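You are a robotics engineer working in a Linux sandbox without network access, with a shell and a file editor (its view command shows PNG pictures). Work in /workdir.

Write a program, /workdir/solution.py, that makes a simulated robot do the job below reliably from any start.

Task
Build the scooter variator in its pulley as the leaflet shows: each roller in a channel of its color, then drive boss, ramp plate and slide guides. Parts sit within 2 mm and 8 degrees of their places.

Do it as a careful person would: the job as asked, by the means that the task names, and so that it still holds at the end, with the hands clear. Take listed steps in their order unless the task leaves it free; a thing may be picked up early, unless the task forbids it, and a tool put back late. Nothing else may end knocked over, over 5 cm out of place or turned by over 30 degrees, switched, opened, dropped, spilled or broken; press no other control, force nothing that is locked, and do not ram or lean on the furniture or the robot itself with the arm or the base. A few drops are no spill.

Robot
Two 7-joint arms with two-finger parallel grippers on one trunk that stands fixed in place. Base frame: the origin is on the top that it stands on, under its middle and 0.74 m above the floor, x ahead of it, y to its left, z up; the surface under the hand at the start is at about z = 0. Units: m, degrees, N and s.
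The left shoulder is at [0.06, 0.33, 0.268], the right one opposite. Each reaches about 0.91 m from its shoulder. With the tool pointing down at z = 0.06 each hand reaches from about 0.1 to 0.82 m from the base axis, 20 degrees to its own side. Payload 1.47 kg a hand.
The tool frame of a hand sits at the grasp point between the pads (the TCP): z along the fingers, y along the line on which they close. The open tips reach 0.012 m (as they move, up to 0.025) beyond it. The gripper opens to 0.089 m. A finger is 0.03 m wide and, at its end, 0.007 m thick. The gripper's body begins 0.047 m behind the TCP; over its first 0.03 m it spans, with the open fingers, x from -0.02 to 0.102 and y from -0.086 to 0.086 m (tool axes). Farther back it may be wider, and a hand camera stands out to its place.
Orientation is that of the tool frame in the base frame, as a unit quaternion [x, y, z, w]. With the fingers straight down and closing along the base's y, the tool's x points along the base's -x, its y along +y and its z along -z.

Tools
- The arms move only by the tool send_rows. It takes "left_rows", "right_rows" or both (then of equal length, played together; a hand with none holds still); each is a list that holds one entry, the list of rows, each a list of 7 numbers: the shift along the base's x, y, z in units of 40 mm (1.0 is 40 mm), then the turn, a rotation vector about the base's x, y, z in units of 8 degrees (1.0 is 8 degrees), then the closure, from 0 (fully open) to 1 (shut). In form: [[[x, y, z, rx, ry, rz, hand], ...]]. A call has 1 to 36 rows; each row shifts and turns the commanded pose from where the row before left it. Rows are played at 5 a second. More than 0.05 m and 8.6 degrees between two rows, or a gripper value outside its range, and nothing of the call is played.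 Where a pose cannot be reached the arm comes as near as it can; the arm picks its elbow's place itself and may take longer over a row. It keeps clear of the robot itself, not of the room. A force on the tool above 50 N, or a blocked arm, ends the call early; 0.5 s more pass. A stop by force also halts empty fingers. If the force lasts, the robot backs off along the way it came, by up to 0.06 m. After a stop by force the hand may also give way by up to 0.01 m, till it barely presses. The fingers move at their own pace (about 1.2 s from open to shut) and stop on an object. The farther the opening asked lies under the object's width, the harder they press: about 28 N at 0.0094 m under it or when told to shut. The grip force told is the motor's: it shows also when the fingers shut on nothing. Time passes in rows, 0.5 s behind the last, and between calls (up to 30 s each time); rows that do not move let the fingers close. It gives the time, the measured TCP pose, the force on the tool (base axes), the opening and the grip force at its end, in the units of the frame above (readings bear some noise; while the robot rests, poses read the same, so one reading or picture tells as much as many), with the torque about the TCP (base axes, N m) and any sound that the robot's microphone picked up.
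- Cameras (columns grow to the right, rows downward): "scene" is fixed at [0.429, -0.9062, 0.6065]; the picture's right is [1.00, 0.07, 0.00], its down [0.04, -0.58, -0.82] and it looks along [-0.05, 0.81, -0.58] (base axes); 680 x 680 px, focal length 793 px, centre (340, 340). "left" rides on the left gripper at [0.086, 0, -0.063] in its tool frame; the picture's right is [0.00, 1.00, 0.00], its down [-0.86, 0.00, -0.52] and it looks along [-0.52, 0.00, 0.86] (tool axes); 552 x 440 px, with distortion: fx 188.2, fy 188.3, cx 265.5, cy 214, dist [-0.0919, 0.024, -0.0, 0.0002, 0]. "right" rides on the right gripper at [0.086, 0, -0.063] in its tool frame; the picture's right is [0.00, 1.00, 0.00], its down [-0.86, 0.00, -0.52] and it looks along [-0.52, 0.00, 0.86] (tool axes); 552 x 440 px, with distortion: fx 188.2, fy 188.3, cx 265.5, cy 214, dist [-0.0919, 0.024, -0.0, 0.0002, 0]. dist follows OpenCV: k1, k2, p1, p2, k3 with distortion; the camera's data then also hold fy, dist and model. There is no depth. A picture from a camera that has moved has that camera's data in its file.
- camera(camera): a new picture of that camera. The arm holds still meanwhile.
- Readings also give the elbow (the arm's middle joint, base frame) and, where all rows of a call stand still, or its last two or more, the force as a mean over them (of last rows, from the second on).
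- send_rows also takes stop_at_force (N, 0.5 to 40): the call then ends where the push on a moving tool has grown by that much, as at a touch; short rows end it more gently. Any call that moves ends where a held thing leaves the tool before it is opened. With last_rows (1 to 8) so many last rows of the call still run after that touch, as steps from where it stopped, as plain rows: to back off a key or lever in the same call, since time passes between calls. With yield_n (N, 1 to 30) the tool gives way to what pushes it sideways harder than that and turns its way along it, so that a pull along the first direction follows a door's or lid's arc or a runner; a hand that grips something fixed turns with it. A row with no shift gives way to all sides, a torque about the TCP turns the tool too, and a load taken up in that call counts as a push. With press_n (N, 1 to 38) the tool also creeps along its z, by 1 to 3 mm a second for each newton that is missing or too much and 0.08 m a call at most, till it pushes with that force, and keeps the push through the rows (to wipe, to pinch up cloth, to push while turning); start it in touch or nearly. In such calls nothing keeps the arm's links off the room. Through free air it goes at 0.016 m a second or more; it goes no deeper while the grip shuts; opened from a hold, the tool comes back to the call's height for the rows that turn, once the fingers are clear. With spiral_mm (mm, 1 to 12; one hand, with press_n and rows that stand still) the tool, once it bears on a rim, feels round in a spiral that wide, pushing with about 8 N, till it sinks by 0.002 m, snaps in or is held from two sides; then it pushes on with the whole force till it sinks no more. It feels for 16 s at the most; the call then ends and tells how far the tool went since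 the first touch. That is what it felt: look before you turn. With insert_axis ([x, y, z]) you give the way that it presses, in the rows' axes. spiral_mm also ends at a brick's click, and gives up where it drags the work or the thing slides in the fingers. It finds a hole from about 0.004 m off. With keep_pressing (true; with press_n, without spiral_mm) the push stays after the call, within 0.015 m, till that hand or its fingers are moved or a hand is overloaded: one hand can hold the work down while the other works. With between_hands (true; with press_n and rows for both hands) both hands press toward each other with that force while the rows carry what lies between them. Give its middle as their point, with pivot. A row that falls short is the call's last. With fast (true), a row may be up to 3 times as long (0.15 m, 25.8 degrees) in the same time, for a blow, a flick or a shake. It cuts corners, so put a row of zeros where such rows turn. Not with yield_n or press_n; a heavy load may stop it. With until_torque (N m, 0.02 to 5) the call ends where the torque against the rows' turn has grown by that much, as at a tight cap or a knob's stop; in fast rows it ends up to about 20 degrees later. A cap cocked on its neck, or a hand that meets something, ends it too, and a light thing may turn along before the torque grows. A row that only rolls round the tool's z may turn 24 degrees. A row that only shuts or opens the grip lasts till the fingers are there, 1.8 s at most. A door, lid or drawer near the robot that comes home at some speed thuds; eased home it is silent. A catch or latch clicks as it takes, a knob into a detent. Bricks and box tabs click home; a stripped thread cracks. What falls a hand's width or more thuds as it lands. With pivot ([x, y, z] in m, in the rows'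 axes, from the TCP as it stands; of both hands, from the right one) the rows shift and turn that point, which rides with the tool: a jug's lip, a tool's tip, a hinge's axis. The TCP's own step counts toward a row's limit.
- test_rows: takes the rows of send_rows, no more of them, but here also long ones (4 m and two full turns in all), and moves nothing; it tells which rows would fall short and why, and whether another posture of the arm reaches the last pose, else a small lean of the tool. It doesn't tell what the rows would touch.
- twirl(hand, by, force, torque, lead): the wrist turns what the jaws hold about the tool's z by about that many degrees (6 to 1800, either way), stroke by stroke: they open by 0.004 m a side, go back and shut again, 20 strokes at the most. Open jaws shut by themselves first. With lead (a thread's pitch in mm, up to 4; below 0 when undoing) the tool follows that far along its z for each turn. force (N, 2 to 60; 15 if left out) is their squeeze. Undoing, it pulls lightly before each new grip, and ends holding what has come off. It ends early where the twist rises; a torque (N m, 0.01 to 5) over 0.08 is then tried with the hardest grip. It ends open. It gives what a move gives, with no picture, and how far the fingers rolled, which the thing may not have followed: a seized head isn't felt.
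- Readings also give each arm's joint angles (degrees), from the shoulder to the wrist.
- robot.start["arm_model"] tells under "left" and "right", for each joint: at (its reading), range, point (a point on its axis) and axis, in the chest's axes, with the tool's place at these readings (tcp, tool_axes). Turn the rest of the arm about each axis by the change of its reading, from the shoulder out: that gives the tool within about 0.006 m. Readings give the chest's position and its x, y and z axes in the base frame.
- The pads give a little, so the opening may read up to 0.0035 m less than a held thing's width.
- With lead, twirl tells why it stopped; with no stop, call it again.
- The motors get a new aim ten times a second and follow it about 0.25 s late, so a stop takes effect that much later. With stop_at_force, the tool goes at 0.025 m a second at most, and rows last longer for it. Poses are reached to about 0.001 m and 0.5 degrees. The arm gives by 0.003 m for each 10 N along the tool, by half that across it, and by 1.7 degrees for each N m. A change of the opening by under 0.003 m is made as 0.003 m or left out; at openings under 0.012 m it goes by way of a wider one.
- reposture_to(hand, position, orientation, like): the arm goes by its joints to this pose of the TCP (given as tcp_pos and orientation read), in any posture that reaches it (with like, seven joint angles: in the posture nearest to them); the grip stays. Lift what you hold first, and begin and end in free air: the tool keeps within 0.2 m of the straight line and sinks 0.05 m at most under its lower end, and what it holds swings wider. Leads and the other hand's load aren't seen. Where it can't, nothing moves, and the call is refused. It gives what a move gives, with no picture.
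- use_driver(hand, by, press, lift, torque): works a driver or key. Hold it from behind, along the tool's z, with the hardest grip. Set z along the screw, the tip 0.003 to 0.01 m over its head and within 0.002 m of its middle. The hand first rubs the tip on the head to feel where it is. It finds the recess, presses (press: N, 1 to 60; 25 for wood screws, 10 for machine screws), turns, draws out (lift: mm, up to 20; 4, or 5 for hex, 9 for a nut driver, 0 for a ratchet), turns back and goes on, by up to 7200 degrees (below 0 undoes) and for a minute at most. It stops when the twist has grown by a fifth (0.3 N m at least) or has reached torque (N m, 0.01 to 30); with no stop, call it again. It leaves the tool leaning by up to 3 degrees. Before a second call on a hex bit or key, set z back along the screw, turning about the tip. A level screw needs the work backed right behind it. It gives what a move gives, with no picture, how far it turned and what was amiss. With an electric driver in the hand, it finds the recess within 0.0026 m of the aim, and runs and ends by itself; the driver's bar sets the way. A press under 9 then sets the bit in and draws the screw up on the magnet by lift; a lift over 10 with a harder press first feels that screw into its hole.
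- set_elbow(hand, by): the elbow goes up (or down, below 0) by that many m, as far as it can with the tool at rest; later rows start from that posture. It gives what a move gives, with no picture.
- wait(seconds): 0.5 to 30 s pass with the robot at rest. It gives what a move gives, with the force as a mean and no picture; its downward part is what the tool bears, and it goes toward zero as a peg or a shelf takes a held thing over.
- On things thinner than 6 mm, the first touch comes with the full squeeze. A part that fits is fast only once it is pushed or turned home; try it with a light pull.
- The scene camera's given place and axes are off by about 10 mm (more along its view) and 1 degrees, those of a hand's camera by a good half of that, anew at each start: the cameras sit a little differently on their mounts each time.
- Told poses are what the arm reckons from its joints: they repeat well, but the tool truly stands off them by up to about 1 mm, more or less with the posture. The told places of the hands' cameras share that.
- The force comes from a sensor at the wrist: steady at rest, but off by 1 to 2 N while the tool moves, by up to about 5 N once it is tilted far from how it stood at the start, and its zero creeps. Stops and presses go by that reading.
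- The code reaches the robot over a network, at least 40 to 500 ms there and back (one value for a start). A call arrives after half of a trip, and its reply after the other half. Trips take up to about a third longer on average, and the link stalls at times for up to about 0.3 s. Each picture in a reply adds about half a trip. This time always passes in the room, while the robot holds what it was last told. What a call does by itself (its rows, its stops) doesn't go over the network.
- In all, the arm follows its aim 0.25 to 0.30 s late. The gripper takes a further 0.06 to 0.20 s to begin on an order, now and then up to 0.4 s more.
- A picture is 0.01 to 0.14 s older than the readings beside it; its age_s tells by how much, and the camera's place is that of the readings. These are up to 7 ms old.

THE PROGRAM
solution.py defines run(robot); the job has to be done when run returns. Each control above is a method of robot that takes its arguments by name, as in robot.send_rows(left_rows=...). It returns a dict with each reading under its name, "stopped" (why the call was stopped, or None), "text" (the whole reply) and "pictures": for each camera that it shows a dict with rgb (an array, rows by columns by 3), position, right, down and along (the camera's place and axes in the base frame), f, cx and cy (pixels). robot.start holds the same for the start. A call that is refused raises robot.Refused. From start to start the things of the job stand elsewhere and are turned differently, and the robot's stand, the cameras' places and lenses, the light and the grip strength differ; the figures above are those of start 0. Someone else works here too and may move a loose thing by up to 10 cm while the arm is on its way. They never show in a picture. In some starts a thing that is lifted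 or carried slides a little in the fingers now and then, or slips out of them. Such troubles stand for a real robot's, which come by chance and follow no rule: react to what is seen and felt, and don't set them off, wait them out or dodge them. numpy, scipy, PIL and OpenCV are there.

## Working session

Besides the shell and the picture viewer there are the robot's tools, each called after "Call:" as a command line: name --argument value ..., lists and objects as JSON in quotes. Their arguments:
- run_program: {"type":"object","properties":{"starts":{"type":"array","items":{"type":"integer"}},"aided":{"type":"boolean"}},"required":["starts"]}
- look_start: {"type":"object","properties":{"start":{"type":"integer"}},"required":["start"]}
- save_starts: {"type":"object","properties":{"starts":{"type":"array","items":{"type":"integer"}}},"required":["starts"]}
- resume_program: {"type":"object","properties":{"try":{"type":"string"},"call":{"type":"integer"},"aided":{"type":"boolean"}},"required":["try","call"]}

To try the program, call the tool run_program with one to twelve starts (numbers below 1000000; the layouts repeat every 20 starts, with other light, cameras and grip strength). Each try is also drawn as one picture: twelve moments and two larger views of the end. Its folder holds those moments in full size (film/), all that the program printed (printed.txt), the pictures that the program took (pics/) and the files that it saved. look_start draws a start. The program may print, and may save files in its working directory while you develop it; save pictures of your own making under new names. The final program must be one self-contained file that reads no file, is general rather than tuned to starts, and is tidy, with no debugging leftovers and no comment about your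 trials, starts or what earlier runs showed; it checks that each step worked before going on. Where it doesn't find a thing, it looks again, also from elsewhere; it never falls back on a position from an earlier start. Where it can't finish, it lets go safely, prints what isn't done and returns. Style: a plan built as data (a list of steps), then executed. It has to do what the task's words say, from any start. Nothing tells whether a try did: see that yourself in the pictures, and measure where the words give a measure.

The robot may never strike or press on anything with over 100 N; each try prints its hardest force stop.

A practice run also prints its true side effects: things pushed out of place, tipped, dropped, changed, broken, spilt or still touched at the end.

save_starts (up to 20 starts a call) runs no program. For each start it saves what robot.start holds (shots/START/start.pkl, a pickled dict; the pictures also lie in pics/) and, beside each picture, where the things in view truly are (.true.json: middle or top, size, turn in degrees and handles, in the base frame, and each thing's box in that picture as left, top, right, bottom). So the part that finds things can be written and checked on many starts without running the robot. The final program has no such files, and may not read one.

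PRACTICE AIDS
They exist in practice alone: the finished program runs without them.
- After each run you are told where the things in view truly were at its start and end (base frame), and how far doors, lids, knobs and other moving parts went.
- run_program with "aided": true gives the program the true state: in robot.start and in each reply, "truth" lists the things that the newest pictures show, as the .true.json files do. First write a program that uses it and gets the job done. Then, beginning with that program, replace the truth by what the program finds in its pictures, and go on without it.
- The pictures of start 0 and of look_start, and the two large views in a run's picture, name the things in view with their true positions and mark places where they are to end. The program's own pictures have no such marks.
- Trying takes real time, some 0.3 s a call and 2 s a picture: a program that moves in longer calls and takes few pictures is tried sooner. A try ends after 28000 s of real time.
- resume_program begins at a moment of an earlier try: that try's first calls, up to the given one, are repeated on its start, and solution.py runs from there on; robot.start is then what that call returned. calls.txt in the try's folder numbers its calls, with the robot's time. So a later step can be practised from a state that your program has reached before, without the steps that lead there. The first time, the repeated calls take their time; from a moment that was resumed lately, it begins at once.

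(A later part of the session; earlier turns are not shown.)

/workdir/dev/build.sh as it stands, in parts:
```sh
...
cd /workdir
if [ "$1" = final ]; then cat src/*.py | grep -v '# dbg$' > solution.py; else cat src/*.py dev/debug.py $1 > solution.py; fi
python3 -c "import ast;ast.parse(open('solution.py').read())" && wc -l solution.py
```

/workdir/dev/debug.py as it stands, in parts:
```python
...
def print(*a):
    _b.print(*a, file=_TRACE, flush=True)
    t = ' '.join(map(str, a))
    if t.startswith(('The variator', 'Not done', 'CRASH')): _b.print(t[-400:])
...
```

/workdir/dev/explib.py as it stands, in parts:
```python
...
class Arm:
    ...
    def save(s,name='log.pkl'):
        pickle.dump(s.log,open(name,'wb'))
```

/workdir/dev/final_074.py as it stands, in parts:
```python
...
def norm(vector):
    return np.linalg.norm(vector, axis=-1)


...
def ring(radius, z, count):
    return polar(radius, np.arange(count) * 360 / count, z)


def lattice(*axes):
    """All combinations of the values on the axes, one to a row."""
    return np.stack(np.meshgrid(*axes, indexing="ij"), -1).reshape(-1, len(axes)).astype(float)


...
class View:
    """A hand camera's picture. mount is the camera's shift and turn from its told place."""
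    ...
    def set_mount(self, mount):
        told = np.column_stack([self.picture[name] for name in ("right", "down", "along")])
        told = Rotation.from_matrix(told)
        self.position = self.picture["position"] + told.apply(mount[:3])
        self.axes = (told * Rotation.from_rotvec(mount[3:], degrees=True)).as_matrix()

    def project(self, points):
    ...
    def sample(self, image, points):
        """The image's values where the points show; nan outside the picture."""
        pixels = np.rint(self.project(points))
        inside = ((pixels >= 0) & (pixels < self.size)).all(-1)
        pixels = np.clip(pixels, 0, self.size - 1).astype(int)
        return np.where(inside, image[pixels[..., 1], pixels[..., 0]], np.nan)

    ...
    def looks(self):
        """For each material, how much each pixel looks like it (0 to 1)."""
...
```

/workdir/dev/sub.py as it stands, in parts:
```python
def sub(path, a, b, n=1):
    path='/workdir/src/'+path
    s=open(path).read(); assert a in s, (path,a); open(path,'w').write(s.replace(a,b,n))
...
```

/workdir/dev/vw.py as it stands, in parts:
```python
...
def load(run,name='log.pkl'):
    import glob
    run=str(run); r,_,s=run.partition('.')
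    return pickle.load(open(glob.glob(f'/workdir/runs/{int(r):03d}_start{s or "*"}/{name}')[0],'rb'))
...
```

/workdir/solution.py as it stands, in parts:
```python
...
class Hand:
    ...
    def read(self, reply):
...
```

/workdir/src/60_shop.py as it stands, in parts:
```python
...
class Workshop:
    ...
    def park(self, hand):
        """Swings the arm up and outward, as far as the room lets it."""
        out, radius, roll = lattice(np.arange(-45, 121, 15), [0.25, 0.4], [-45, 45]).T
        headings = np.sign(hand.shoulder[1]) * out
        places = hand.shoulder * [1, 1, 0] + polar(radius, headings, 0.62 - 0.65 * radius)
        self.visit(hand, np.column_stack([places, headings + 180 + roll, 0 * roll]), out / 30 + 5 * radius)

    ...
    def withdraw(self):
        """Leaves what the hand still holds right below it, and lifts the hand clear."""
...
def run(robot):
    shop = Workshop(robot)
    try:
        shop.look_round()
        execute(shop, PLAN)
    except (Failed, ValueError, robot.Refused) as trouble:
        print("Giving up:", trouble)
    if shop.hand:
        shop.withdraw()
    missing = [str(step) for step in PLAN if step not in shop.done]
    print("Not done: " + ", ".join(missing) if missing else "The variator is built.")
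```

View /workdir/runs/074_start201/film.png

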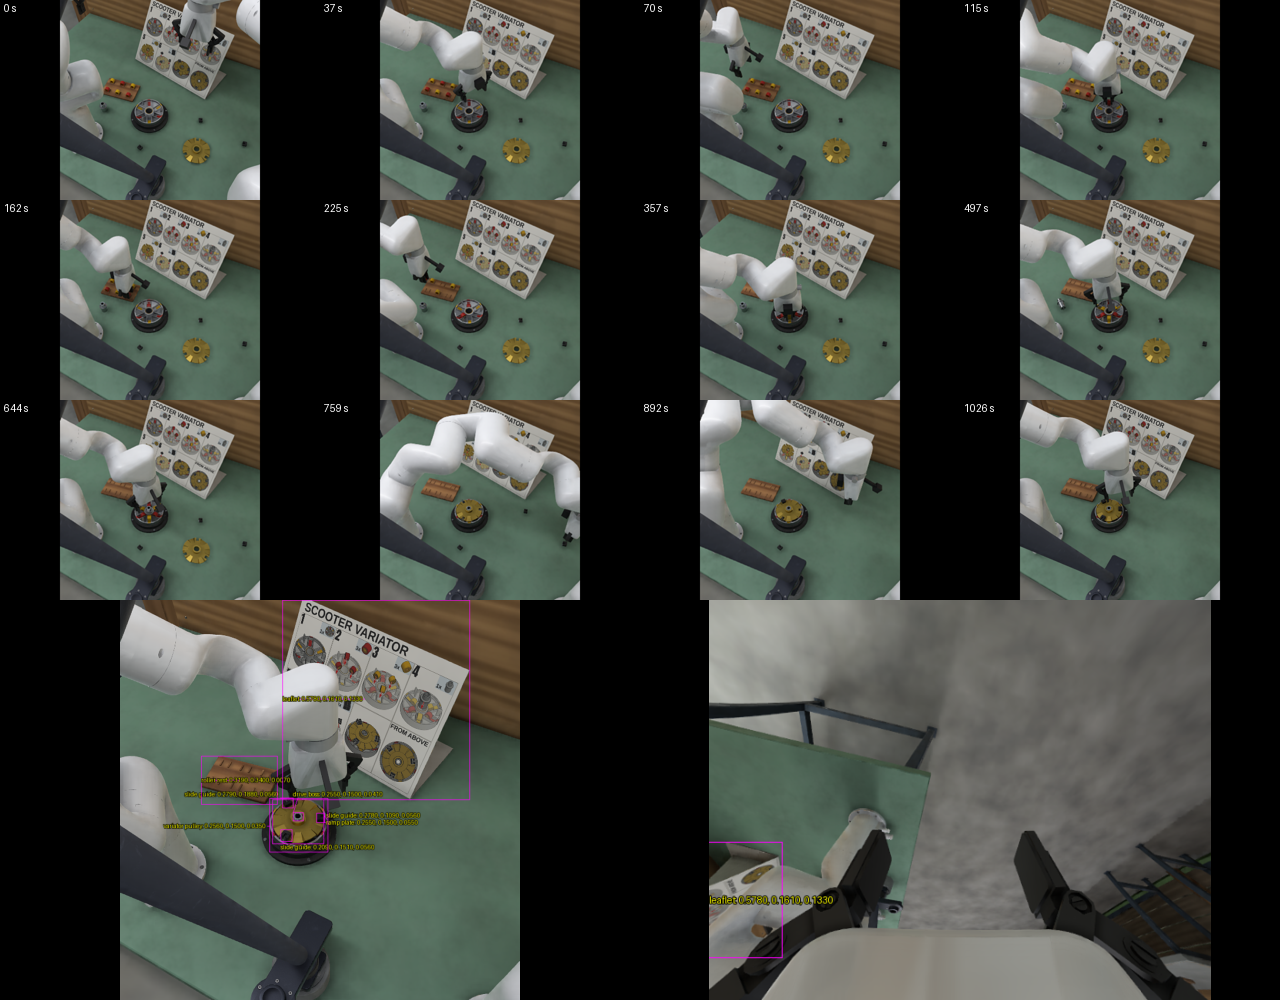

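```bash
cd /workdir; cat > dev/verify.py <<'E'
"""usage: verify.py RUN  -> /tmp/verify_RUN.png: pulley before the plate and at the end, per start"""
import sys, glob, json, importlib.util as u, numpy as np, cv2
from PIL import Image
s=u.spec_from_file_location('solution','/workdir/dev/final_074.py'); m=u.module_from_spec(s); sys.modules['solution']=m; s.loader.exec_module(m)
PUL={0:(.357,-.209),1:(.255,.15),2:(.305,.15),3:(.255,.15),4:(.255,.15),5:(.357,-.209),6:(.205,.1),7:(.357,.209),8:(.357,.279),9:(.357,.209),10:(.305,.15),11:(.205,.15)}
for a in sys.argv[2:]:
    k,x,y=a.split(','); PUL[int(k)]=(float(x),float(y))
tiles=[]
for d in sorted(glob.glob(f'/workdir/runs/{sys.argv[1]}_start*')):
    st=int(d.split('start')[1]); c=np.array(PUL[st%20]); before=end=None
    for j in sorted(glob.glob(d+'/pics/*t.json'),key=lambda p:int(p.split('/')[-1].split('_')[0])):
        p=json.load(open(j)); p={k:(np.array(v) if isinstance(v,list) else v) for k,v in p.items()}
        if np.linalg.norm(p['position'][:2]-c)>0.045 or not 0.16<p['position'][2]<0.24: continue
        p['rgb']=np.array(Image.open(j[:-4]+'png').convert('RGB'))
        v=m.View(p,np.zeros(6),None,None)
        g=np.nanmean(v.sample(v.looks['gold'],m.ring(0.036,0.054,36)+[*c,0]))
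        t=np.linspace(-0.075,0.075,250); pts=m.lattice(t,t,[0.045]).reshape(250,250,3)+[*c,0]
        px=v.project(pts).astype(np.float32); im=cv2.remap(p['rgb'],px[...,0],px[...,1],cv2.INTER_CUBIC)
        im=np.clip(im*(200/np.percentile(im,97)),0,255).astype(np.uint8)
        cv2.putText(im,f"{st} #{j.split('/')[-1].split('_')[0]}",(2,14),0,0.5,(255,255,255),1)
        if g>0.6: end=im
        else: before=im
    z=np.zeros((250,250,3),np.uint8)
    tiles.append(np.hstack([z if before is None else before, z if end is None else end]))
while len(tiles)%3: tiles.append(np.zeros_like(tiles[0]))
Image.fromarray(np.vstack([np.hstack(tiles[i:i+3]) for i in range(0,len(tiles),3)])).save(f'/tmp/verify_{sys.argv[1]}.png')
E
python3 dev/verify.py 074
```

```text
(no output)
```

View /tmp/verify_074.png

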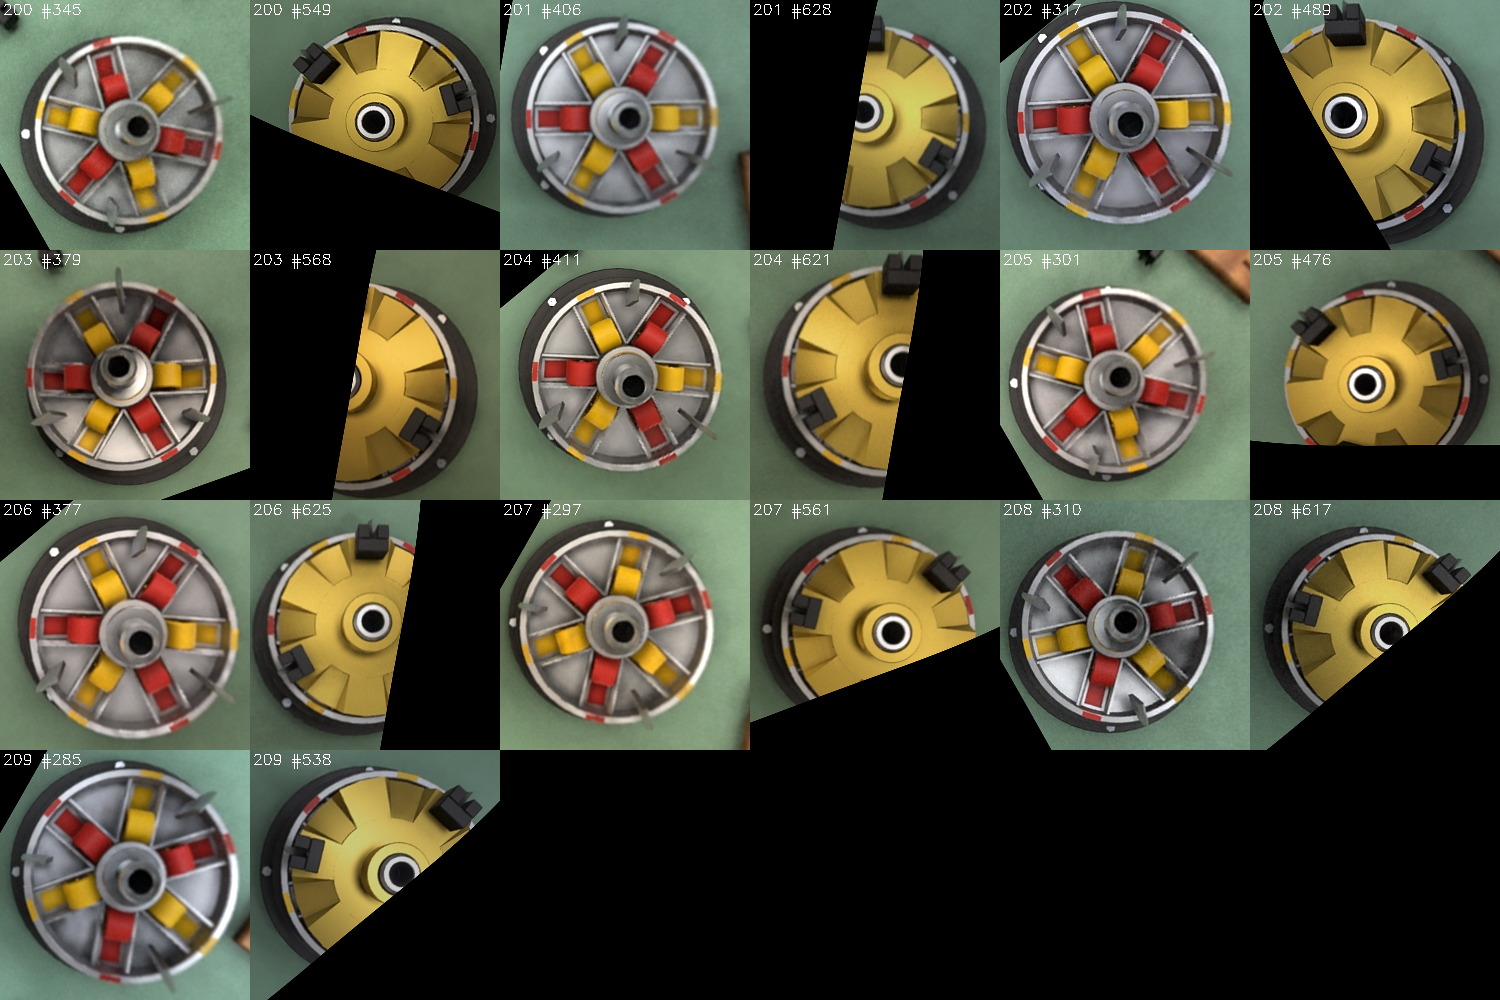

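```bash
cd /workdir; python3 - <<'E'
exec(open('/workdir/dev/sub.py').read())
sub('60_shop.py','''    if shop.hand:
        shop.withdraw()
''','''    if shop.hand:
        shop.withdraw()
        with suppress(Failed):
            shop.park(shop.hand)
''')
E
dev/build.sh final; tail -32 solution.py; md5sum solution.py; cp solution.py dev/final_075.py
```

```text
2031 solution.py
            self.let_go(hand, 0.012)
        hand.move(hand.aloft(hand.pose, CLEAR_Z), step=0.01)


def execute(shop, plan):
    """Works through the plan, in its order but for parts that are alike, till all is seen to be done."""
    tries = Counter()
    while waiting := [step for step in plan if step not in shop.done]:
        step = min((step for step in waiting if step.kind is waiting[0].kind), key=lambda step: tries[step] // 3)
        if tries[step] >= TRIES_PER_STEP:
            raise Failed(f"the {step} has failed {tries[step]} times")
        tries[step] += 1
        try:
            shop.attempt(step)
        except (Failed, ValueError) as trouble:     # a fit with too little to go on raises ValueError
            print(f"{step}: {trouble}")
        shop.settle(step)


def run(robot):
    shop = Workshop(robot)
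    try:
        shop.look_round()
        execute(shop, PLAN)
    except (Failed, ValueError, robot.Refused) as trouble:
        print("Giving up:", trouble)
    if shop.hand:
        shop.withdraw()
        with suppress(Failed):
            shop.park(shop.hand)
    missing = [str(step) for step in PLAN if step not in shop.done]
    print("Not done: " + ", ".join(missing) if missing else "The variator is built.")
88841a30a9571bf88348cc00f117f914  solution.py
```

Call:
run_program --starts '[210,211,212,213,214,215,216,217,218,219]' --aided false

```text
start 210: the program ran to its end; ended at 735 s after 527 calls; force stops 0; side effects: none; picture: runs/075_start210/film.png
truly, at the start (base frame, m): red roller middle [0.316, 0.417, 0.02], turned -106.0 degrees; yellow roller middle [0.302, 0.367, 0.02], turned -106.0 degrees; red roller middle [0.287, 0.317, 0.02], turned -106.0 degrees; yellow roller middle [0.368, 0.402, 0.02], turned -106.0 degrees; red roller middle [0.354, 0.352, 0.02], turned -106.0 degrees; yellow roller middle [0.339, 0.302, 0.02], turned -106.0 degrees; drive boss middle [0.421, 0.181, 0.025], turned 178.0 degrees; ramp plate middle [0.385, -0.177, 0.01], turned 11.0 degrees; slide guide middle [0.398, 0.047, 0.008], turned -16.0 degrees; slide guide middle [0.162, -0.129, 0.008], turned -151.0 degrees; slide guide middle [0.313, 0.028, 0.008], turned -66.0 degrees; roller rest middle [0.327, 0.359, 0.007], turned -106.0 degrees; variator pulley middle [0.305, 0.15, 0.035], turned -90.0 degrees; leaflet middle [0.617, 0.094, 0.133], turned -89.0 degrees
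truly, at the end (base frame, m): drive boss middle [0.305, 0.15, 0.041], turned 174.0 degrees; ramp plate middle [0.305, 0.15, 0.055], turned 26.0 degrees; slide guide middle [0.33, 0.188, 0.056], turned 56.0 degrees; slide guide middle [0.324, 0.109, 0.056], turned -64.0 degrees; slide guide middle [0.259, 0.153, 0.056], turned 176.0 degrees
slide guide at 270 degrees: the slide guide slipped out of the fingers
slide guide at 270 degrees: the slide guide slipped out of the fingers
The variator is built.

start 211: the program ran to its end; ended at 806 s after 524 calls; force stops 0; side effects: none; picture: runs/075_start211/film.png
truly, at the start (base frame, m): red roller middle [0.252, 0.398, 0.02], turned -63.0 degrees; yellow roller middle [0.276, 0.352, 0.02], turned -63.0 degrees; red roller middle [0.299, 0.305, 0.02], turned -63.0 degrees; yellow roller middle [0.3, 0.423, 0.02], turned -63.0 degrees; red roller middle [0.324, 0.376, 0.02], turned -63.0 degrees; yellow roller middle [0.347, 0.33, 0.02], turned -63.0 degrees; drive boss middle [0.099, -0.034, 0.025], turned -3.0 degrees; ramp plate middle [0.307, -0.106, 0.01], turned -23.0 degrees; slide guide middle [0.169, 0.038, 0.008], turned 47.0 degrees; slide guide middle [0.191, -0.176, 0.008], turned 177.0 degrees; slide guide middle [0.343, 0.112, 0.008], turned -127.0 degrees; leaflet middle [0.505, 0.05, 0.133], turned -88.0 degrees; variator pulley middle [0.205, 0.15, 0.035], turned -90.0 degrees
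truly, at the end (base frame, m): drive boss middle [0.205, 0.15, 0.041], turned 27.0 degrees; ramp plate middle [0.205, 0.15, 0.055], turned 31.0 degrees; slide guide middle [0.227, 0.19, 0.056], turned 60.0 degrees; slide guide middle [0.159, 0.15, 0.056], turned -179.0 degrees; slide guide middle [0.229, 0.111, 0.056], turned -59.0 degrees
yellow roller at 180 degrees: the yellow roller has moved
The variator is built.

start 212: the program ran to its end; ended at 812 s after 489 calls; force stops 0; side effects: none; picture: runs/075_start212/film.png
truly, at the start (base frame, m): red roller middle [0.326, 0.402, 0.02], turned -104.0 degrees; yellow roller middle [0.314, 0.351, 0.02], turned -104.0 degrees; red roller middle [0.302, 0.301, 0.02], turned -104.0 degrees; yellow roller middle [0.379, 0.389, 0.02], turned -104.0 degrees; red roller middle [0.366, 0.339, 0.02], turned -104.0 degrees; yellow roller middle [0.354, 0.288, 0.02], turned -104.0 degrees; drive boss middle [0.133, 0.141, 0.025], turned -92.0 degrees; ramp plate middle [0.334, -0.219, 0.01], turned 81.0 degrees; slide guide middle [0.22, -0.129, 0.008], turned 152.0 degrees; slide guide middle [0.393, 0.006, 0.008], turned 150.0 degrees; slide guide middle [0.352, -0.12, 0.008], turned 85.0 degrees; roller rest middle [0.34, 0.345, 0.007], turned -104.0 degrees; leaflet middle [0.592, 0.077, 0.133], turned -83.0 degrees; variator pulley middle [0.255, 0.1, 0.035], turned -90.0 degrees
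truly, at the end (base frame, m): red roller middle [0.255, 0.072, 0.036], turned 89.0 degrees; yellow roller middle [0.23, 0.086, 0.036], turned -151.0 degrees; red roller middle [0.28, 0.115, 0.036], turned -151.0 degrees; yellow roller middle [0.255, 0.129, 0.036], turned -91.0 degrees; red roller middle [0.23, 0.115, 0.036], turned 150.0 degrees; yellow roller middle [0.28, 0.086, 0.036], turned 149.0 degrees; drive boss middle [0.255, 0.101, 0.041], turned -92.0 degrees; ramp plate middle [0.255, 0.101, 0.055], turned 150.0 degrees; slide guide middle [0.278, 0.06, 0.056], turned -61.0 degrees; slide guide middle [0.278, 0.14, 0.056], turned 59.0 degrees; slide guide middle [0.209, 0.101, 0.056], turned 180.0 degrees
The variator is built.

start 213: the program ran to its end; ended at 977 s after 563 calls; force stops 0; side effects: none; picture: runs/075_start213/film.png
truly, at the start (base frame, m): red roller middle [0.072, -0.144, 0.02], turned -53.0 degrees; yellow roller middle [0.104, -0.185, 0.02], turned -53.0 degrees; red roller middle [0.135, -0.226, 0.02], turned -53.0 degrees; yellow roller middle [0.115, -0.111, 0.02], turned -53.0 degrees; red roller middle [0.147, -0.152, 0.02], turned -53.0 degrees; yellow roller middle [0.178, -0.194, 0.02], turned -53.0 degrees; drive boss middle [0.526, -0.246, 0.025], turned -26.0 degrees; ramp plate middle [0.522, -0.407, 0.01], turned -7.0 degrees; slide guide middle [0.489, -0.522, 0.008], turned -81.0 degrees; slide guide middle [0.275, -0.449, 0.008], turned 172.0 degrees; slide guide middle [0.328, -0.574, 0.008], turned -160.0 degrees; variator pulley middle [0.357, -0.279, 0.035], turned -45.0 degrees; leaflet middle [0.614, -0.107, 0.133], turned -50.0 degrees; roller rest middle [0.126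, -0.169, 0.007], turned -53.0 degrees
truly, at the end (base frame, m): red roller middle [0.329, -0.285, 0.036], turned 13.0 degrees; yellow roller middle [0.385, -0.273, 0.036], turned 14.0 degrees; red roller middle [0.376, -0.3, 0.036], turned 133.0 degrees; yellow roller middle [0.337, -0.258, 0.036], turned -47.0 degrees; red roller middle [0.365, -0.251, 0.036], turned -107.0 degrees; yellow roller middle [0.348, -0.307, 0.036], turned -107.0 degrees; drive boss middle [0.357, -0.279, 0.041], turned -12.0 degrees; ramp plate middle [0.357, -0.278, 0.055], turned -47.0 degrees; slide guide middle [0.347, -0.234, 0.056], turned 103.0 degrees; slide guide middle [0.401, -0.292, 0.056], turned -18.0 degrees; slide guide middle [0.323, -0.31, 0.056], turned -137.0 degrees; leaflet middle [0.614, -0.107, 0.133], turned -50.0 degrees
drive boss: the drive boss has moved
The variator is built.

start 214: the program ran to its end; ended at 935 s after 568 calls; force stops 0; side effects: none; picture: runs/075_start214/film.png
truly, at the start (base frame, m): red roller middle [0.258, 0.365, 0.02], turned -92.0 degrees; yellow roller middle [0.256, 0.313, 0.02], turned -92.0 degrees; red roller middle [0.254, 0.261, 0.02], turned -92.0 degrees; yellow roller middle [0.312, 0.363, 0.02], turned -92.0 degrees; red roller middle [0.31, 0.311, 0.02], turned -92.0 degrees; yellow roller middle [0.308, 0.259, 0.02], turned -92.0 degrees; drive boss middle [0.381, 0.125, 0.025], turned -104.0 degrees; ramp plate middle [0.32, -0.097, 0.01], turned 93.0 degrees; slide guide middle [0.113, 0.084, 0.008], turned -56.0 degrees; slide guide middle [0.06, -0.148, 0.008], turned -26.0 degrees; slide guide middle [0.2, -0.214, 0.008], turned -42.0 degrees; leaflet middle [0.586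, 0.083, 0.133], turned -94.0 degrees; variator pulley middle [0.255, 0.1, 0.035], turned -90.0 degrees; roller rest middle [0.283, 0.312, 0.007], turned -92.0 degrees
truly, at the end (base frame, m): drive boss middle [0.254, 0.1, 0.041], turned -75.0 degrees; ramp plate middle [0.254, 0.1, 0.055], turned 152.0 degrees; slide guide middle [0.276, 0.14, 0.056], turned 62.0 degrees; slide guide middle [0.279, 0.061, 0.056], turned -58.0 degrees; slide guide middle [0.208, 0.099, 0.056], turned -178.0 degrees
drive boss: the drive boss has moved
The variator is built.

start 215: the program ran to its end; ended at 752 s after 478 calls; force stops 0; side effects: none; picture: runs/075_start215/film.png
truly, at the start (base frame, m): red roller middle [0.284, 0.355, 0.02], turned -61.0 degrees; yellow roller middle [0.31, 0.309, 0.02], turned -61.0 degrees; red roller middle [0.335, 0.264, 0.02], turned -61.0 degrees; yellow roller middle [0.332, 0.381, 0.02], turned -61.0 degrees; red roller middle [0.357, 0.336, 0.02], turned -61.0 degrees; yellow roller middle [0.383, 0.29, 0.02], turned -61.0 degrees; drive boss middle [0.149, -0.189, 0.025], turned -147.0 degrees; ramp plate middle [0.278, -0.038, 0.01], turned 109.0 degrees; slide guide middle [0.237, -0.145, 0.008], turned 89.0 degrees; slide guide middle [0.177, 0.032, 0.008], turned -179.0 degrees; slide guide middle [0.28, -0.149, 0.008], turned 108.0 degrees; roller rest middle [0.334, 0.322, 0.007], turned -61.0 degrees; leaflet middle [0.577, 0.092, 0.133], turned -90.0 degrees; variator pulley middle [0.255, 0.15, 0.035], turned -90.0 degrees
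truly, at the end (base frame, m): yellow roller middle [0.255, 0.179, 0.036], turned -91.0 degrees; red roller middle [0.23, 0.165, 0.036], turned -31.0 degrees; drive boss middle [0.255, 0.15, 0.041], turned -118.0 degrees; ramp plate middle [0.255, 0.15, 0.055], turned 149.0 degrees; slide guide middle [0.279, 0.189, 0.056], turned 60.0 degrees; slide guide middle [0.277, 0.11, 0.056], turned -61.0 degrees; slide guide middle [0.209, 0.151, 0.056], turned 178.0 degrees
The variator is built.

start 216: the program ran to its end; ended at 1544 s after 862 calls; force stops 0; side effects: none; picture: runs/075_start216/film.png
truly, at the start (base frame, m): red roller middle [0.114, -0.082, 0.02], turned -66.0 degrees; yellow roller middle [0.136, -0.129, 0.02], turned -66.0 degrees; red roller middle [0.157, -0.177, 0.02], turned -66.0 degrees; yellow roller middle [0.164, -0.06, 0.02], turned -66.0 degrees; red roller middle [0.185, -0.107, 0.02], turned -66.0 degrees; yellow roller middle [0.206, -0.155, 0.02], turned -66.0 degrees; drive boss middle [0.488, -0.675, 0.025], turned -176.0 degrees; ramp plate middle [0.489, -0.41, 0.01], turned 128.0 degrees; slide guide middle [0.217, -0.38, 0.008], turned 33.0 degrees; slide guide middle [0.633, -0.332, 0.008], turned 172.0 degrees; slide guide middle [0.633, -0.465, 0.008], turned -128.0 degrees; leaflet middle [0.461, -0.1, 0.133], turned -48.0 degrees; variator pulley middle [0.357, -0.279, 0.035], turned -45.0 degrees; roller rest middle [0.161, -0.119, 0.007], turned -66.0 degrees
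truly, at the end (base frame, m): red roller middle [0.33, -0.288, 0.036], turned -164.0 degrees; yellow roller middle [0.385, -0.272, 0.036], turned -164.0 degrees; red roller middle [0.378, -0.3, 0.036], turned 136.0 degrees; yellow roller middle [0.336, -0.26, 0.036], turned 136.0 degrees; red roller middle [0.364, -0.252, 0.036], turned -104.0 degrees; yellow roller middle [0.351, -0.308, 0.036], turned -104.0 degrees; drive boss middle [0.357, -0.279, 0.041], turned -130.0 degrees; ramp plate middle [0.357, -0.28, 0.055], turned -164.0 degrees; slide guide middle [0.401, -0.291, 0.056], turned -14.0 degrees; slide guide middle [0.325, -0.312, 0.056], turned -133.0 degrees; slide guide middle [0.344, -0.236, 0.056], turned 105.0 degrees; leaflet middle [0.461, -0.1, 0.133], turned -48.0 degrees
red roller at 240 degrees: the red roller slipped out of the fingers
red roller at 240 degrees: the red roller is not where it was seen
red roller at 240 degrees: the red roller is not where it was seen
red roller at 240 degrees: the red roller is not where it was seen
red roller at 240 degrees: the red roller is not where it was seen
red roller at 240 degrees: the fingers missed the red roller
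red roller at 240 degrees: the red roller is not where it was seen
red roller at 240 degrees: the red roller is not where it was seen
red roller at 240 degrees: the red roller is not where it was seen
red roller at 240 degrees: the red roller is not where it was seen
red roller at 240 degrees: the red roller is not where it was seen
red roller at 240 degrees: the red roller is not where it was seen
The variator is built.

start 217: the program ran to its end; ended at 772 s after 531 calls; force stops 0; side effects: none; picture: runs/075_start217/film.png
truly, at the start (base frame, m): red roller middle [0.305, 0.338, 0.02], turned -103.0 degrees; yellow roller middle [0.294, 0.287, 0.02], turned -103.0 degrees; red roller middle [0.283, 0.237, 0.02], turned -103.0 degrees; yellow roller middle [0.358, 0.326, 0.02], turned -103.0 degrees; red roller middle [0.347, 0.276, 0.02], turned -103.0 degrees; yellow roller middle [0.335, 0.225, 0.02], turned -103.0 degrees; drive boss middle [0.108, -0.015, 0.025], turned -167.0 degrees; ramp plate middle [0.325, -0.235, 0.01], turned 173.0 degrees; slide guide middle [0.358, 0.128, 0.008], turned -71.0 degrees; slide guide middle [0.247, -0.086, 0.008], turned -92.0 degrees; slide guide middle [0.372, -0.14, 0.008], turned -138.0 degrees; leaflet middle [0.526, 0.033, 0.133], turned -92.0 degrees; roller rest middle [0.32, 0.281, 0.007], turned -103.0 degrees; variator pulley middle [0.205, 0.1, 0.035], turned -90.0 degrees
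truly, at the end (base frame, m): drive boss middle [0.205, 0.101, 0.041], turned -137.0 degrees; ramp plate middle [0.205, 0.101, 0.055], turned 151.0 degrees; slide guide middle [0.229, 0.061, 0.056], turned -60.0 degrees; slide guide middle [0.227, 0.141, 0.056], turned 60.0 degrees; slide guide middle [0.159, 0.1, 0.056], turned -179.0 degrees
red roller at 120 degrees: the red roller has moved
The variator is built.

start 218: the program ran to its end; ended at 851 s after 590 calls; force stops 0; side effects: none; picture: runs/075_start218/film.png
truly, at the start (base frame, m): red roller middle [0.257, 0.387, 0.02], turned -100.0 degrees; yellow roller middle [0.248, 0.336, 0.02], turned -100.0 degrees; red roller middle [0.24, 0.285, 0.02], turned -100.0 degrees; yellow roller middle [0.31, 0.378, 0.02], turned -100.0 degrees; red roller middle [0.302, 0.327, 0.02], turned -100.0 degrees; yellow roller middle [0.293, 0.275, 0.02], turned -100.0 degrees; drive boss middle [0.088, 0.147, 0.025], turned -54.0 degrees; ramp plate middle [0.147, -0.168, 0.01], turned 143.0 degrees; slide guide middle [0.128, -0.021, 0.008], turned -84.0 degrees; slide guide middle [0.327, -0.091, 0.008], turned 155.0 degrees; slide guide middle [0.354, -0.027, 0.008], turned -171.0 degrees; leaflet middle [0.517, -0.001, 0.133], turned -84.0 degrees; variator pulley middle [0.205, 0.1, 0.035], turned -90.0 degrees; roller rest middle [0.275, 0.331, 0.007], turned -100.0 degrees
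truly, at the end (base frame, m): drive boss middle [0.205, 0.1, 0.041], turned -79.0 degrees; ramp plate middle [0.205, 0.1, 0.055], turned 155.0 degrees; slide guide middle [0.159, 0.095, 0.056], turned -175.0 degrees; slide guide middle [0.231, 0.062, 0.056], turned -54.0 degrees; slide guide middle [0.224, 0.141, 0.056], turned 66.0 degrees
slide guide at 30 degrees: the slide guide slipped out of the fingers
slide guide at 30 degrees: the slide guide has moved
The variator is built.

start 219: the program ran to its end; ended at 780 s after 509 calls; force stops 0; side effects: none; picture: runs/075_start219/film.png
truly, at the start (base frame, m): red roller middle [0.552, 0.34, 0.02], turned -159.0 degrees; yellow roller middle [0.503, 0.322, 0.02], turned -159.0 degrees; red roller middle [0.455, 0.303, 0.02], turned -159.0 degrees; yellow roller middle [0.571, 0.29, 0.02], turned -159.0 degrees; red roller middle [0.523, 0.271, 0.02], turned -159.0 degrees; yellow roller middle [0.474, 0.253, 0.02], turned -159.0 degrees; drive boss middle [0.243, -0.056, 0.025], turned 83.0 degrees; ramp plate middle [0.248, 0.099, 0.01], turned 37.0 degrees; slide guide middle [0.044, 0.11, 0.008], turned 164.0 degrees; slide guide middle [0.422, 0.11, 0.008], turned 81.0 degrees; slide guide middle [0.148, -0.014, 0.008], turned 168.0 degrees; variator pulley middle [0.357, 0.209, 0.035], turned -135.0 degrees; leaflet middle [0.64, 0.069, 0.133], turned -136.0 degrees; roller rest middle [0.512, 0.296, 0.007], turned -159.0 degrees
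truly, at the end (base frame, m): red roller middle [0.384, 0.2, 0.036], turned 163.0 degrees; yellow roller middle [0.378, 0.228, 0.036], turned 43.0 degrees; red roller middle [0.35, 0.236, 0.036], turned 103.0 degrees; yellow roller middle [0.329, 0.216, 0.036], turned 163.0 degrees; red roller middle [0.336, 0.188, 0.036], turned -136.0 degrees; yellow roller middle [0.364, 0.18, 0.036], turned 103.0 degrees; drive boss middle [0.357, 0.209, 0.041], turned 95.0 degrees; ramp plate middle [0.357, 0.209, 0.055], turned -17.0 degrees; slide guide middle [0.343, 0.164, 0.056], turned -107.0 degrees; slide guide middle [0.326, 0.242, 0.056], turned 133.0 degrees; slide guide middle [0.402, 0.219, 0.056], turned 13.0 degrees
yellow roller at 180 degrees: the yellow roller slipped out of the fingers
The variator is built.
```

```bash
cd /workdir; md5sum solution.py dev/final_075.py; python3 dev/verify.py 075 12,0.255,0.1 13,0.357,-0.279 14,0.255,0.1 15,0.255,0.15 16,0.357,-0.279 17,0.205,0.1 18,0.205,0.1 19,0.357,0.209; ls /tmp/verify_075.png
```

```text
88841a30a9571bf88348cc00f117f914  solution.py
88841a30a9571bf88348cc00f117f914  dev/final_075.py
/tmp/verify_075.png
```

View /tmp/verify_075.png

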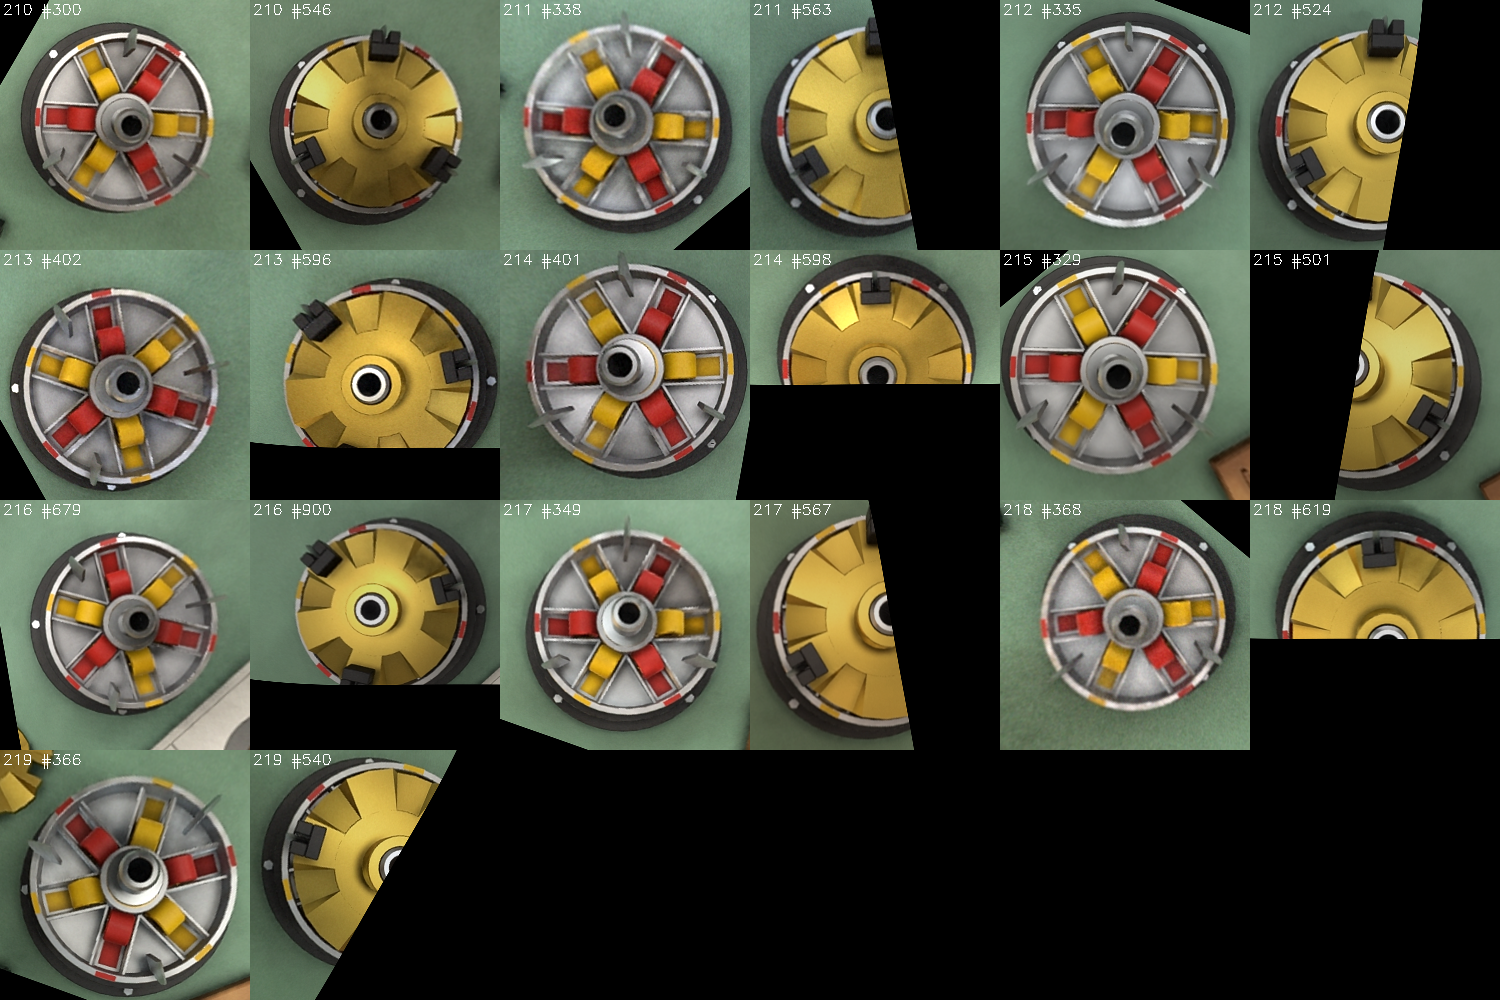

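View /workdir/runs/075_start216/film.png

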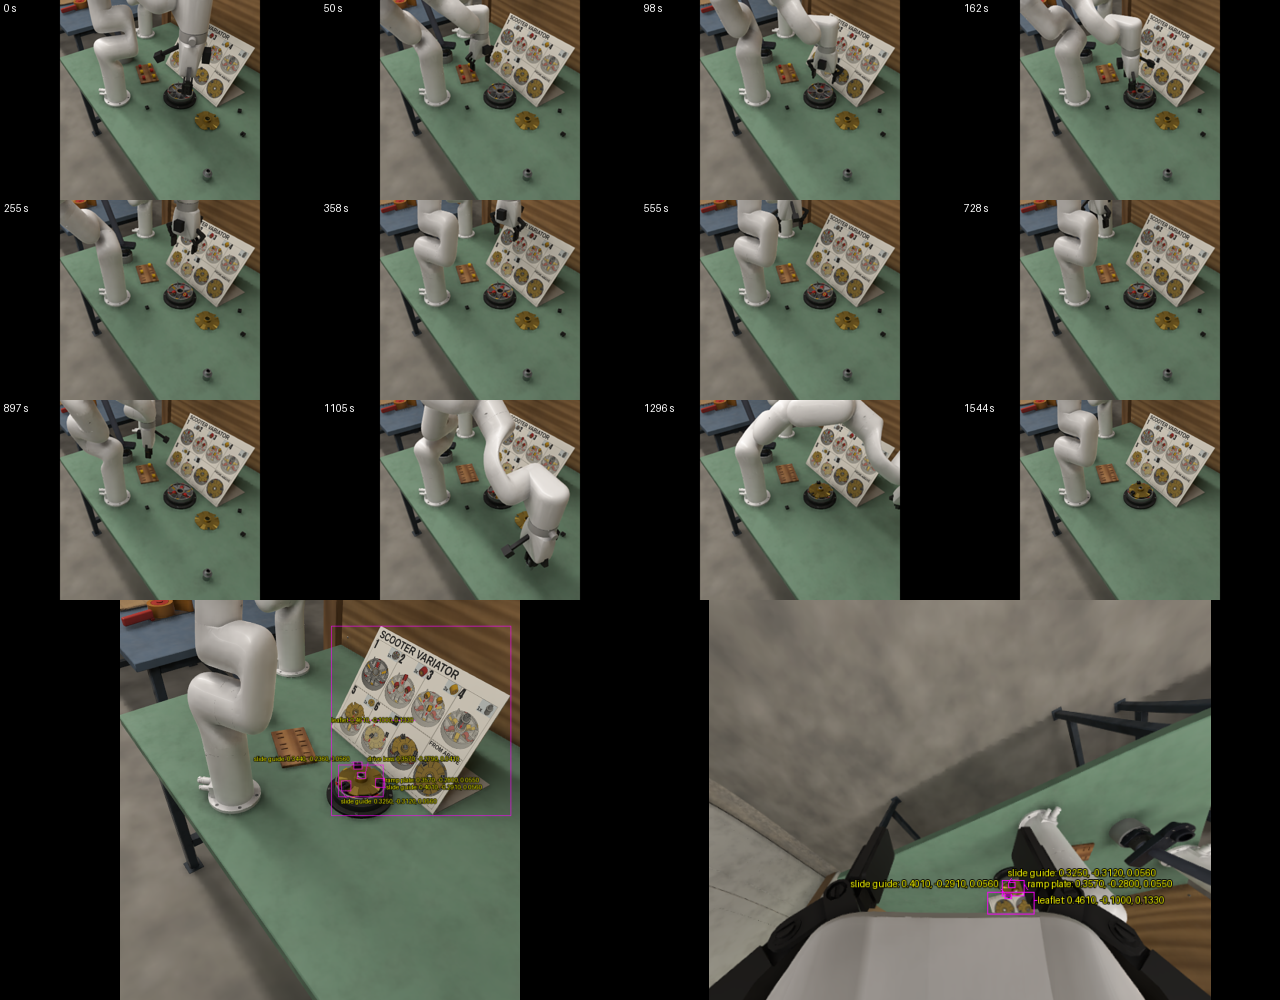

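```bash
cd /workdir; python3 - <<'E'
import glob, json, numpy as np, cv2
from PIL import Image
d='/workdir/runs/075_start216'
L=sorted(glob.glob(d+'/pics/*t.json'),key=lambda p:int(p.split('/')[-1].split('_')[0]))
T=[]
for j in L:
    n=int(j.split('/')[-1].split('_')[0]); p=json.load(open(j))
    if 100<n<480:
        print(j.split('/')[-1], np.round(p['position'],3), round(np.degrees(np.arctan2(p['right'][1],p['right'][0]))))
        im=cv2.resize(np.array(Image.open(j[:-4]+'png').convert('RGB'))[:330],(276,165),interpolation=cv2.INTER_AREA)
        cv2.putText(im,j.split('/')[-1][:-5],(2,14),0,0.5,(255,255,255),1); T.append(im)
while len(T)%6: T.append(np.zeros_like(T[0]))
Image.fromarray(np.vstack([np.hstack(T[i:i+6]) for i in range(0,len(T),6)])).save('/tmp/m.png')
E
```

```text
110_right.json [ 0.384 -0.269  0.167] -70
116_right.json [ 0.154 -0.176  0.159] 70
120_right.json [ 0.078 -0.148  0.219] 70
130_right.json [ 0.112 -0.076  0.092] 24
145_right.json [ 0.426 -0.338  0.217] -130
148_right.json [ 0.378 -0.297  0.168] -130
156_right.json [ 0.274 -0.179  0.336] 90
164_right.json [ 0.398 -0.352  0.337] -150
169_right.json [ 0.398 -0.208  0.337] -30
175_right.json [ 0.415 -0.152  0.337] 150
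181_right.json [ 0.24  -0.18   0.337] -90
188_right.json [ 0.415 -0.408  0.337] 30
201_left.json [ 0.311 -0.288  0.179] 109
204_left.json [ 0.284 -0.337  0.207] 154
208_left.json [ 0.35  -0.376  0.178] -158
212_left.json [ 0.451 -0.264  0.208] -102
215_left.json [ 0.388 -0.241  0.177] -58
222_left.json [ 0.271 -0.18   0.342] 90
226_left.json [ 0.4   -0.254  0.343] -150
232_left.json [ 0.401 -0.106  0.343] -30
238_left.json [ 0.414 -0.155  0.342] 150
243_left.json [ 0.344 -0.18   0.343] -90
250_left.json [0.014 0.094 0.343] 30
262_right.json [ 0.422 -0.335  0.158] -50
265_right.json [ 0.37  -0.256  0.168] -30
269_right.json [ 0.386 -0.294  0.159] -30
272_right.json [ 0.37  -0.255  0.167] -30
275_right.json [ 0.386 -0.293  0.159] -30
278_right.json [ 0.371 -0.255  0.167] -30
281_right.json [ 0.386 -0.294  0.159] -30
284_right.json [ 0.37  -0.254  0.167] -30
296_left.json [ 0.384 -0.303  0.164] 170
299_left.json [ 0.368 -0.387  0.164] 170
319_left.json [ 0.432 -0.336  0.222] -130
322_left.json [ 0.381 -0.3    0.173] -130
328_left.json [ 0.271 -0.181  0.343] 90
332_left.json [ 0.4   -0.256  0.343] -150
338_left.json [ 0.4   -0.106  0.343] -30
344_left.json [ 0.413 -0.155  0.341] 150
348_left.json [ 0.343 -0.18   0.343] -90
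356_left.json [0.014 0.094 0.343] 30
369_right.json [ 0.422 -0.332  0.158] -50
372_right.json [ 0.371 -0.256  0.168] -30
375_right.json [ 0.385 -0.292  0.159] -30
378_right.json [ 0.371 -0.256  0.168] -30
381_right.json [ 0.386 -0.292  0.159] -30
384_right.json [ 0.37  -0.255  0.167] -30
387_right.json [ 0.386 -0.292  0.159] -30
390_right.json [ 0.37  -0.256  0.168] -30
402_left.json [ 0.384 -0.301  0.164] 170
405_left.json [ 0.368 -0.386  0.164] 170
420_left.json [ 0.421 -0.333  0.222] -130
423_left.json [ 0.381 -0.3    0.173] -130
429_left.json [ 0.271 -0.181  0.343] 90
434_left.json [ 0.4   -0.256  0.343] -150
439_left.json [ 0.401 -0.106  0.343] -30
444_left.json [ 0.415 -0.156  0.343] 150
448_left.json [ 0.344 -0.182  0.343] -90
458_left.json [0.014 0.092 0.343] 30
470_right.json [ 0.422 -0.333  0.158] -50
473_right.json [ 0.371 -0.257  0.168] -30
476_right.json [ 0.389 -0.295  0.16 ] -30
```

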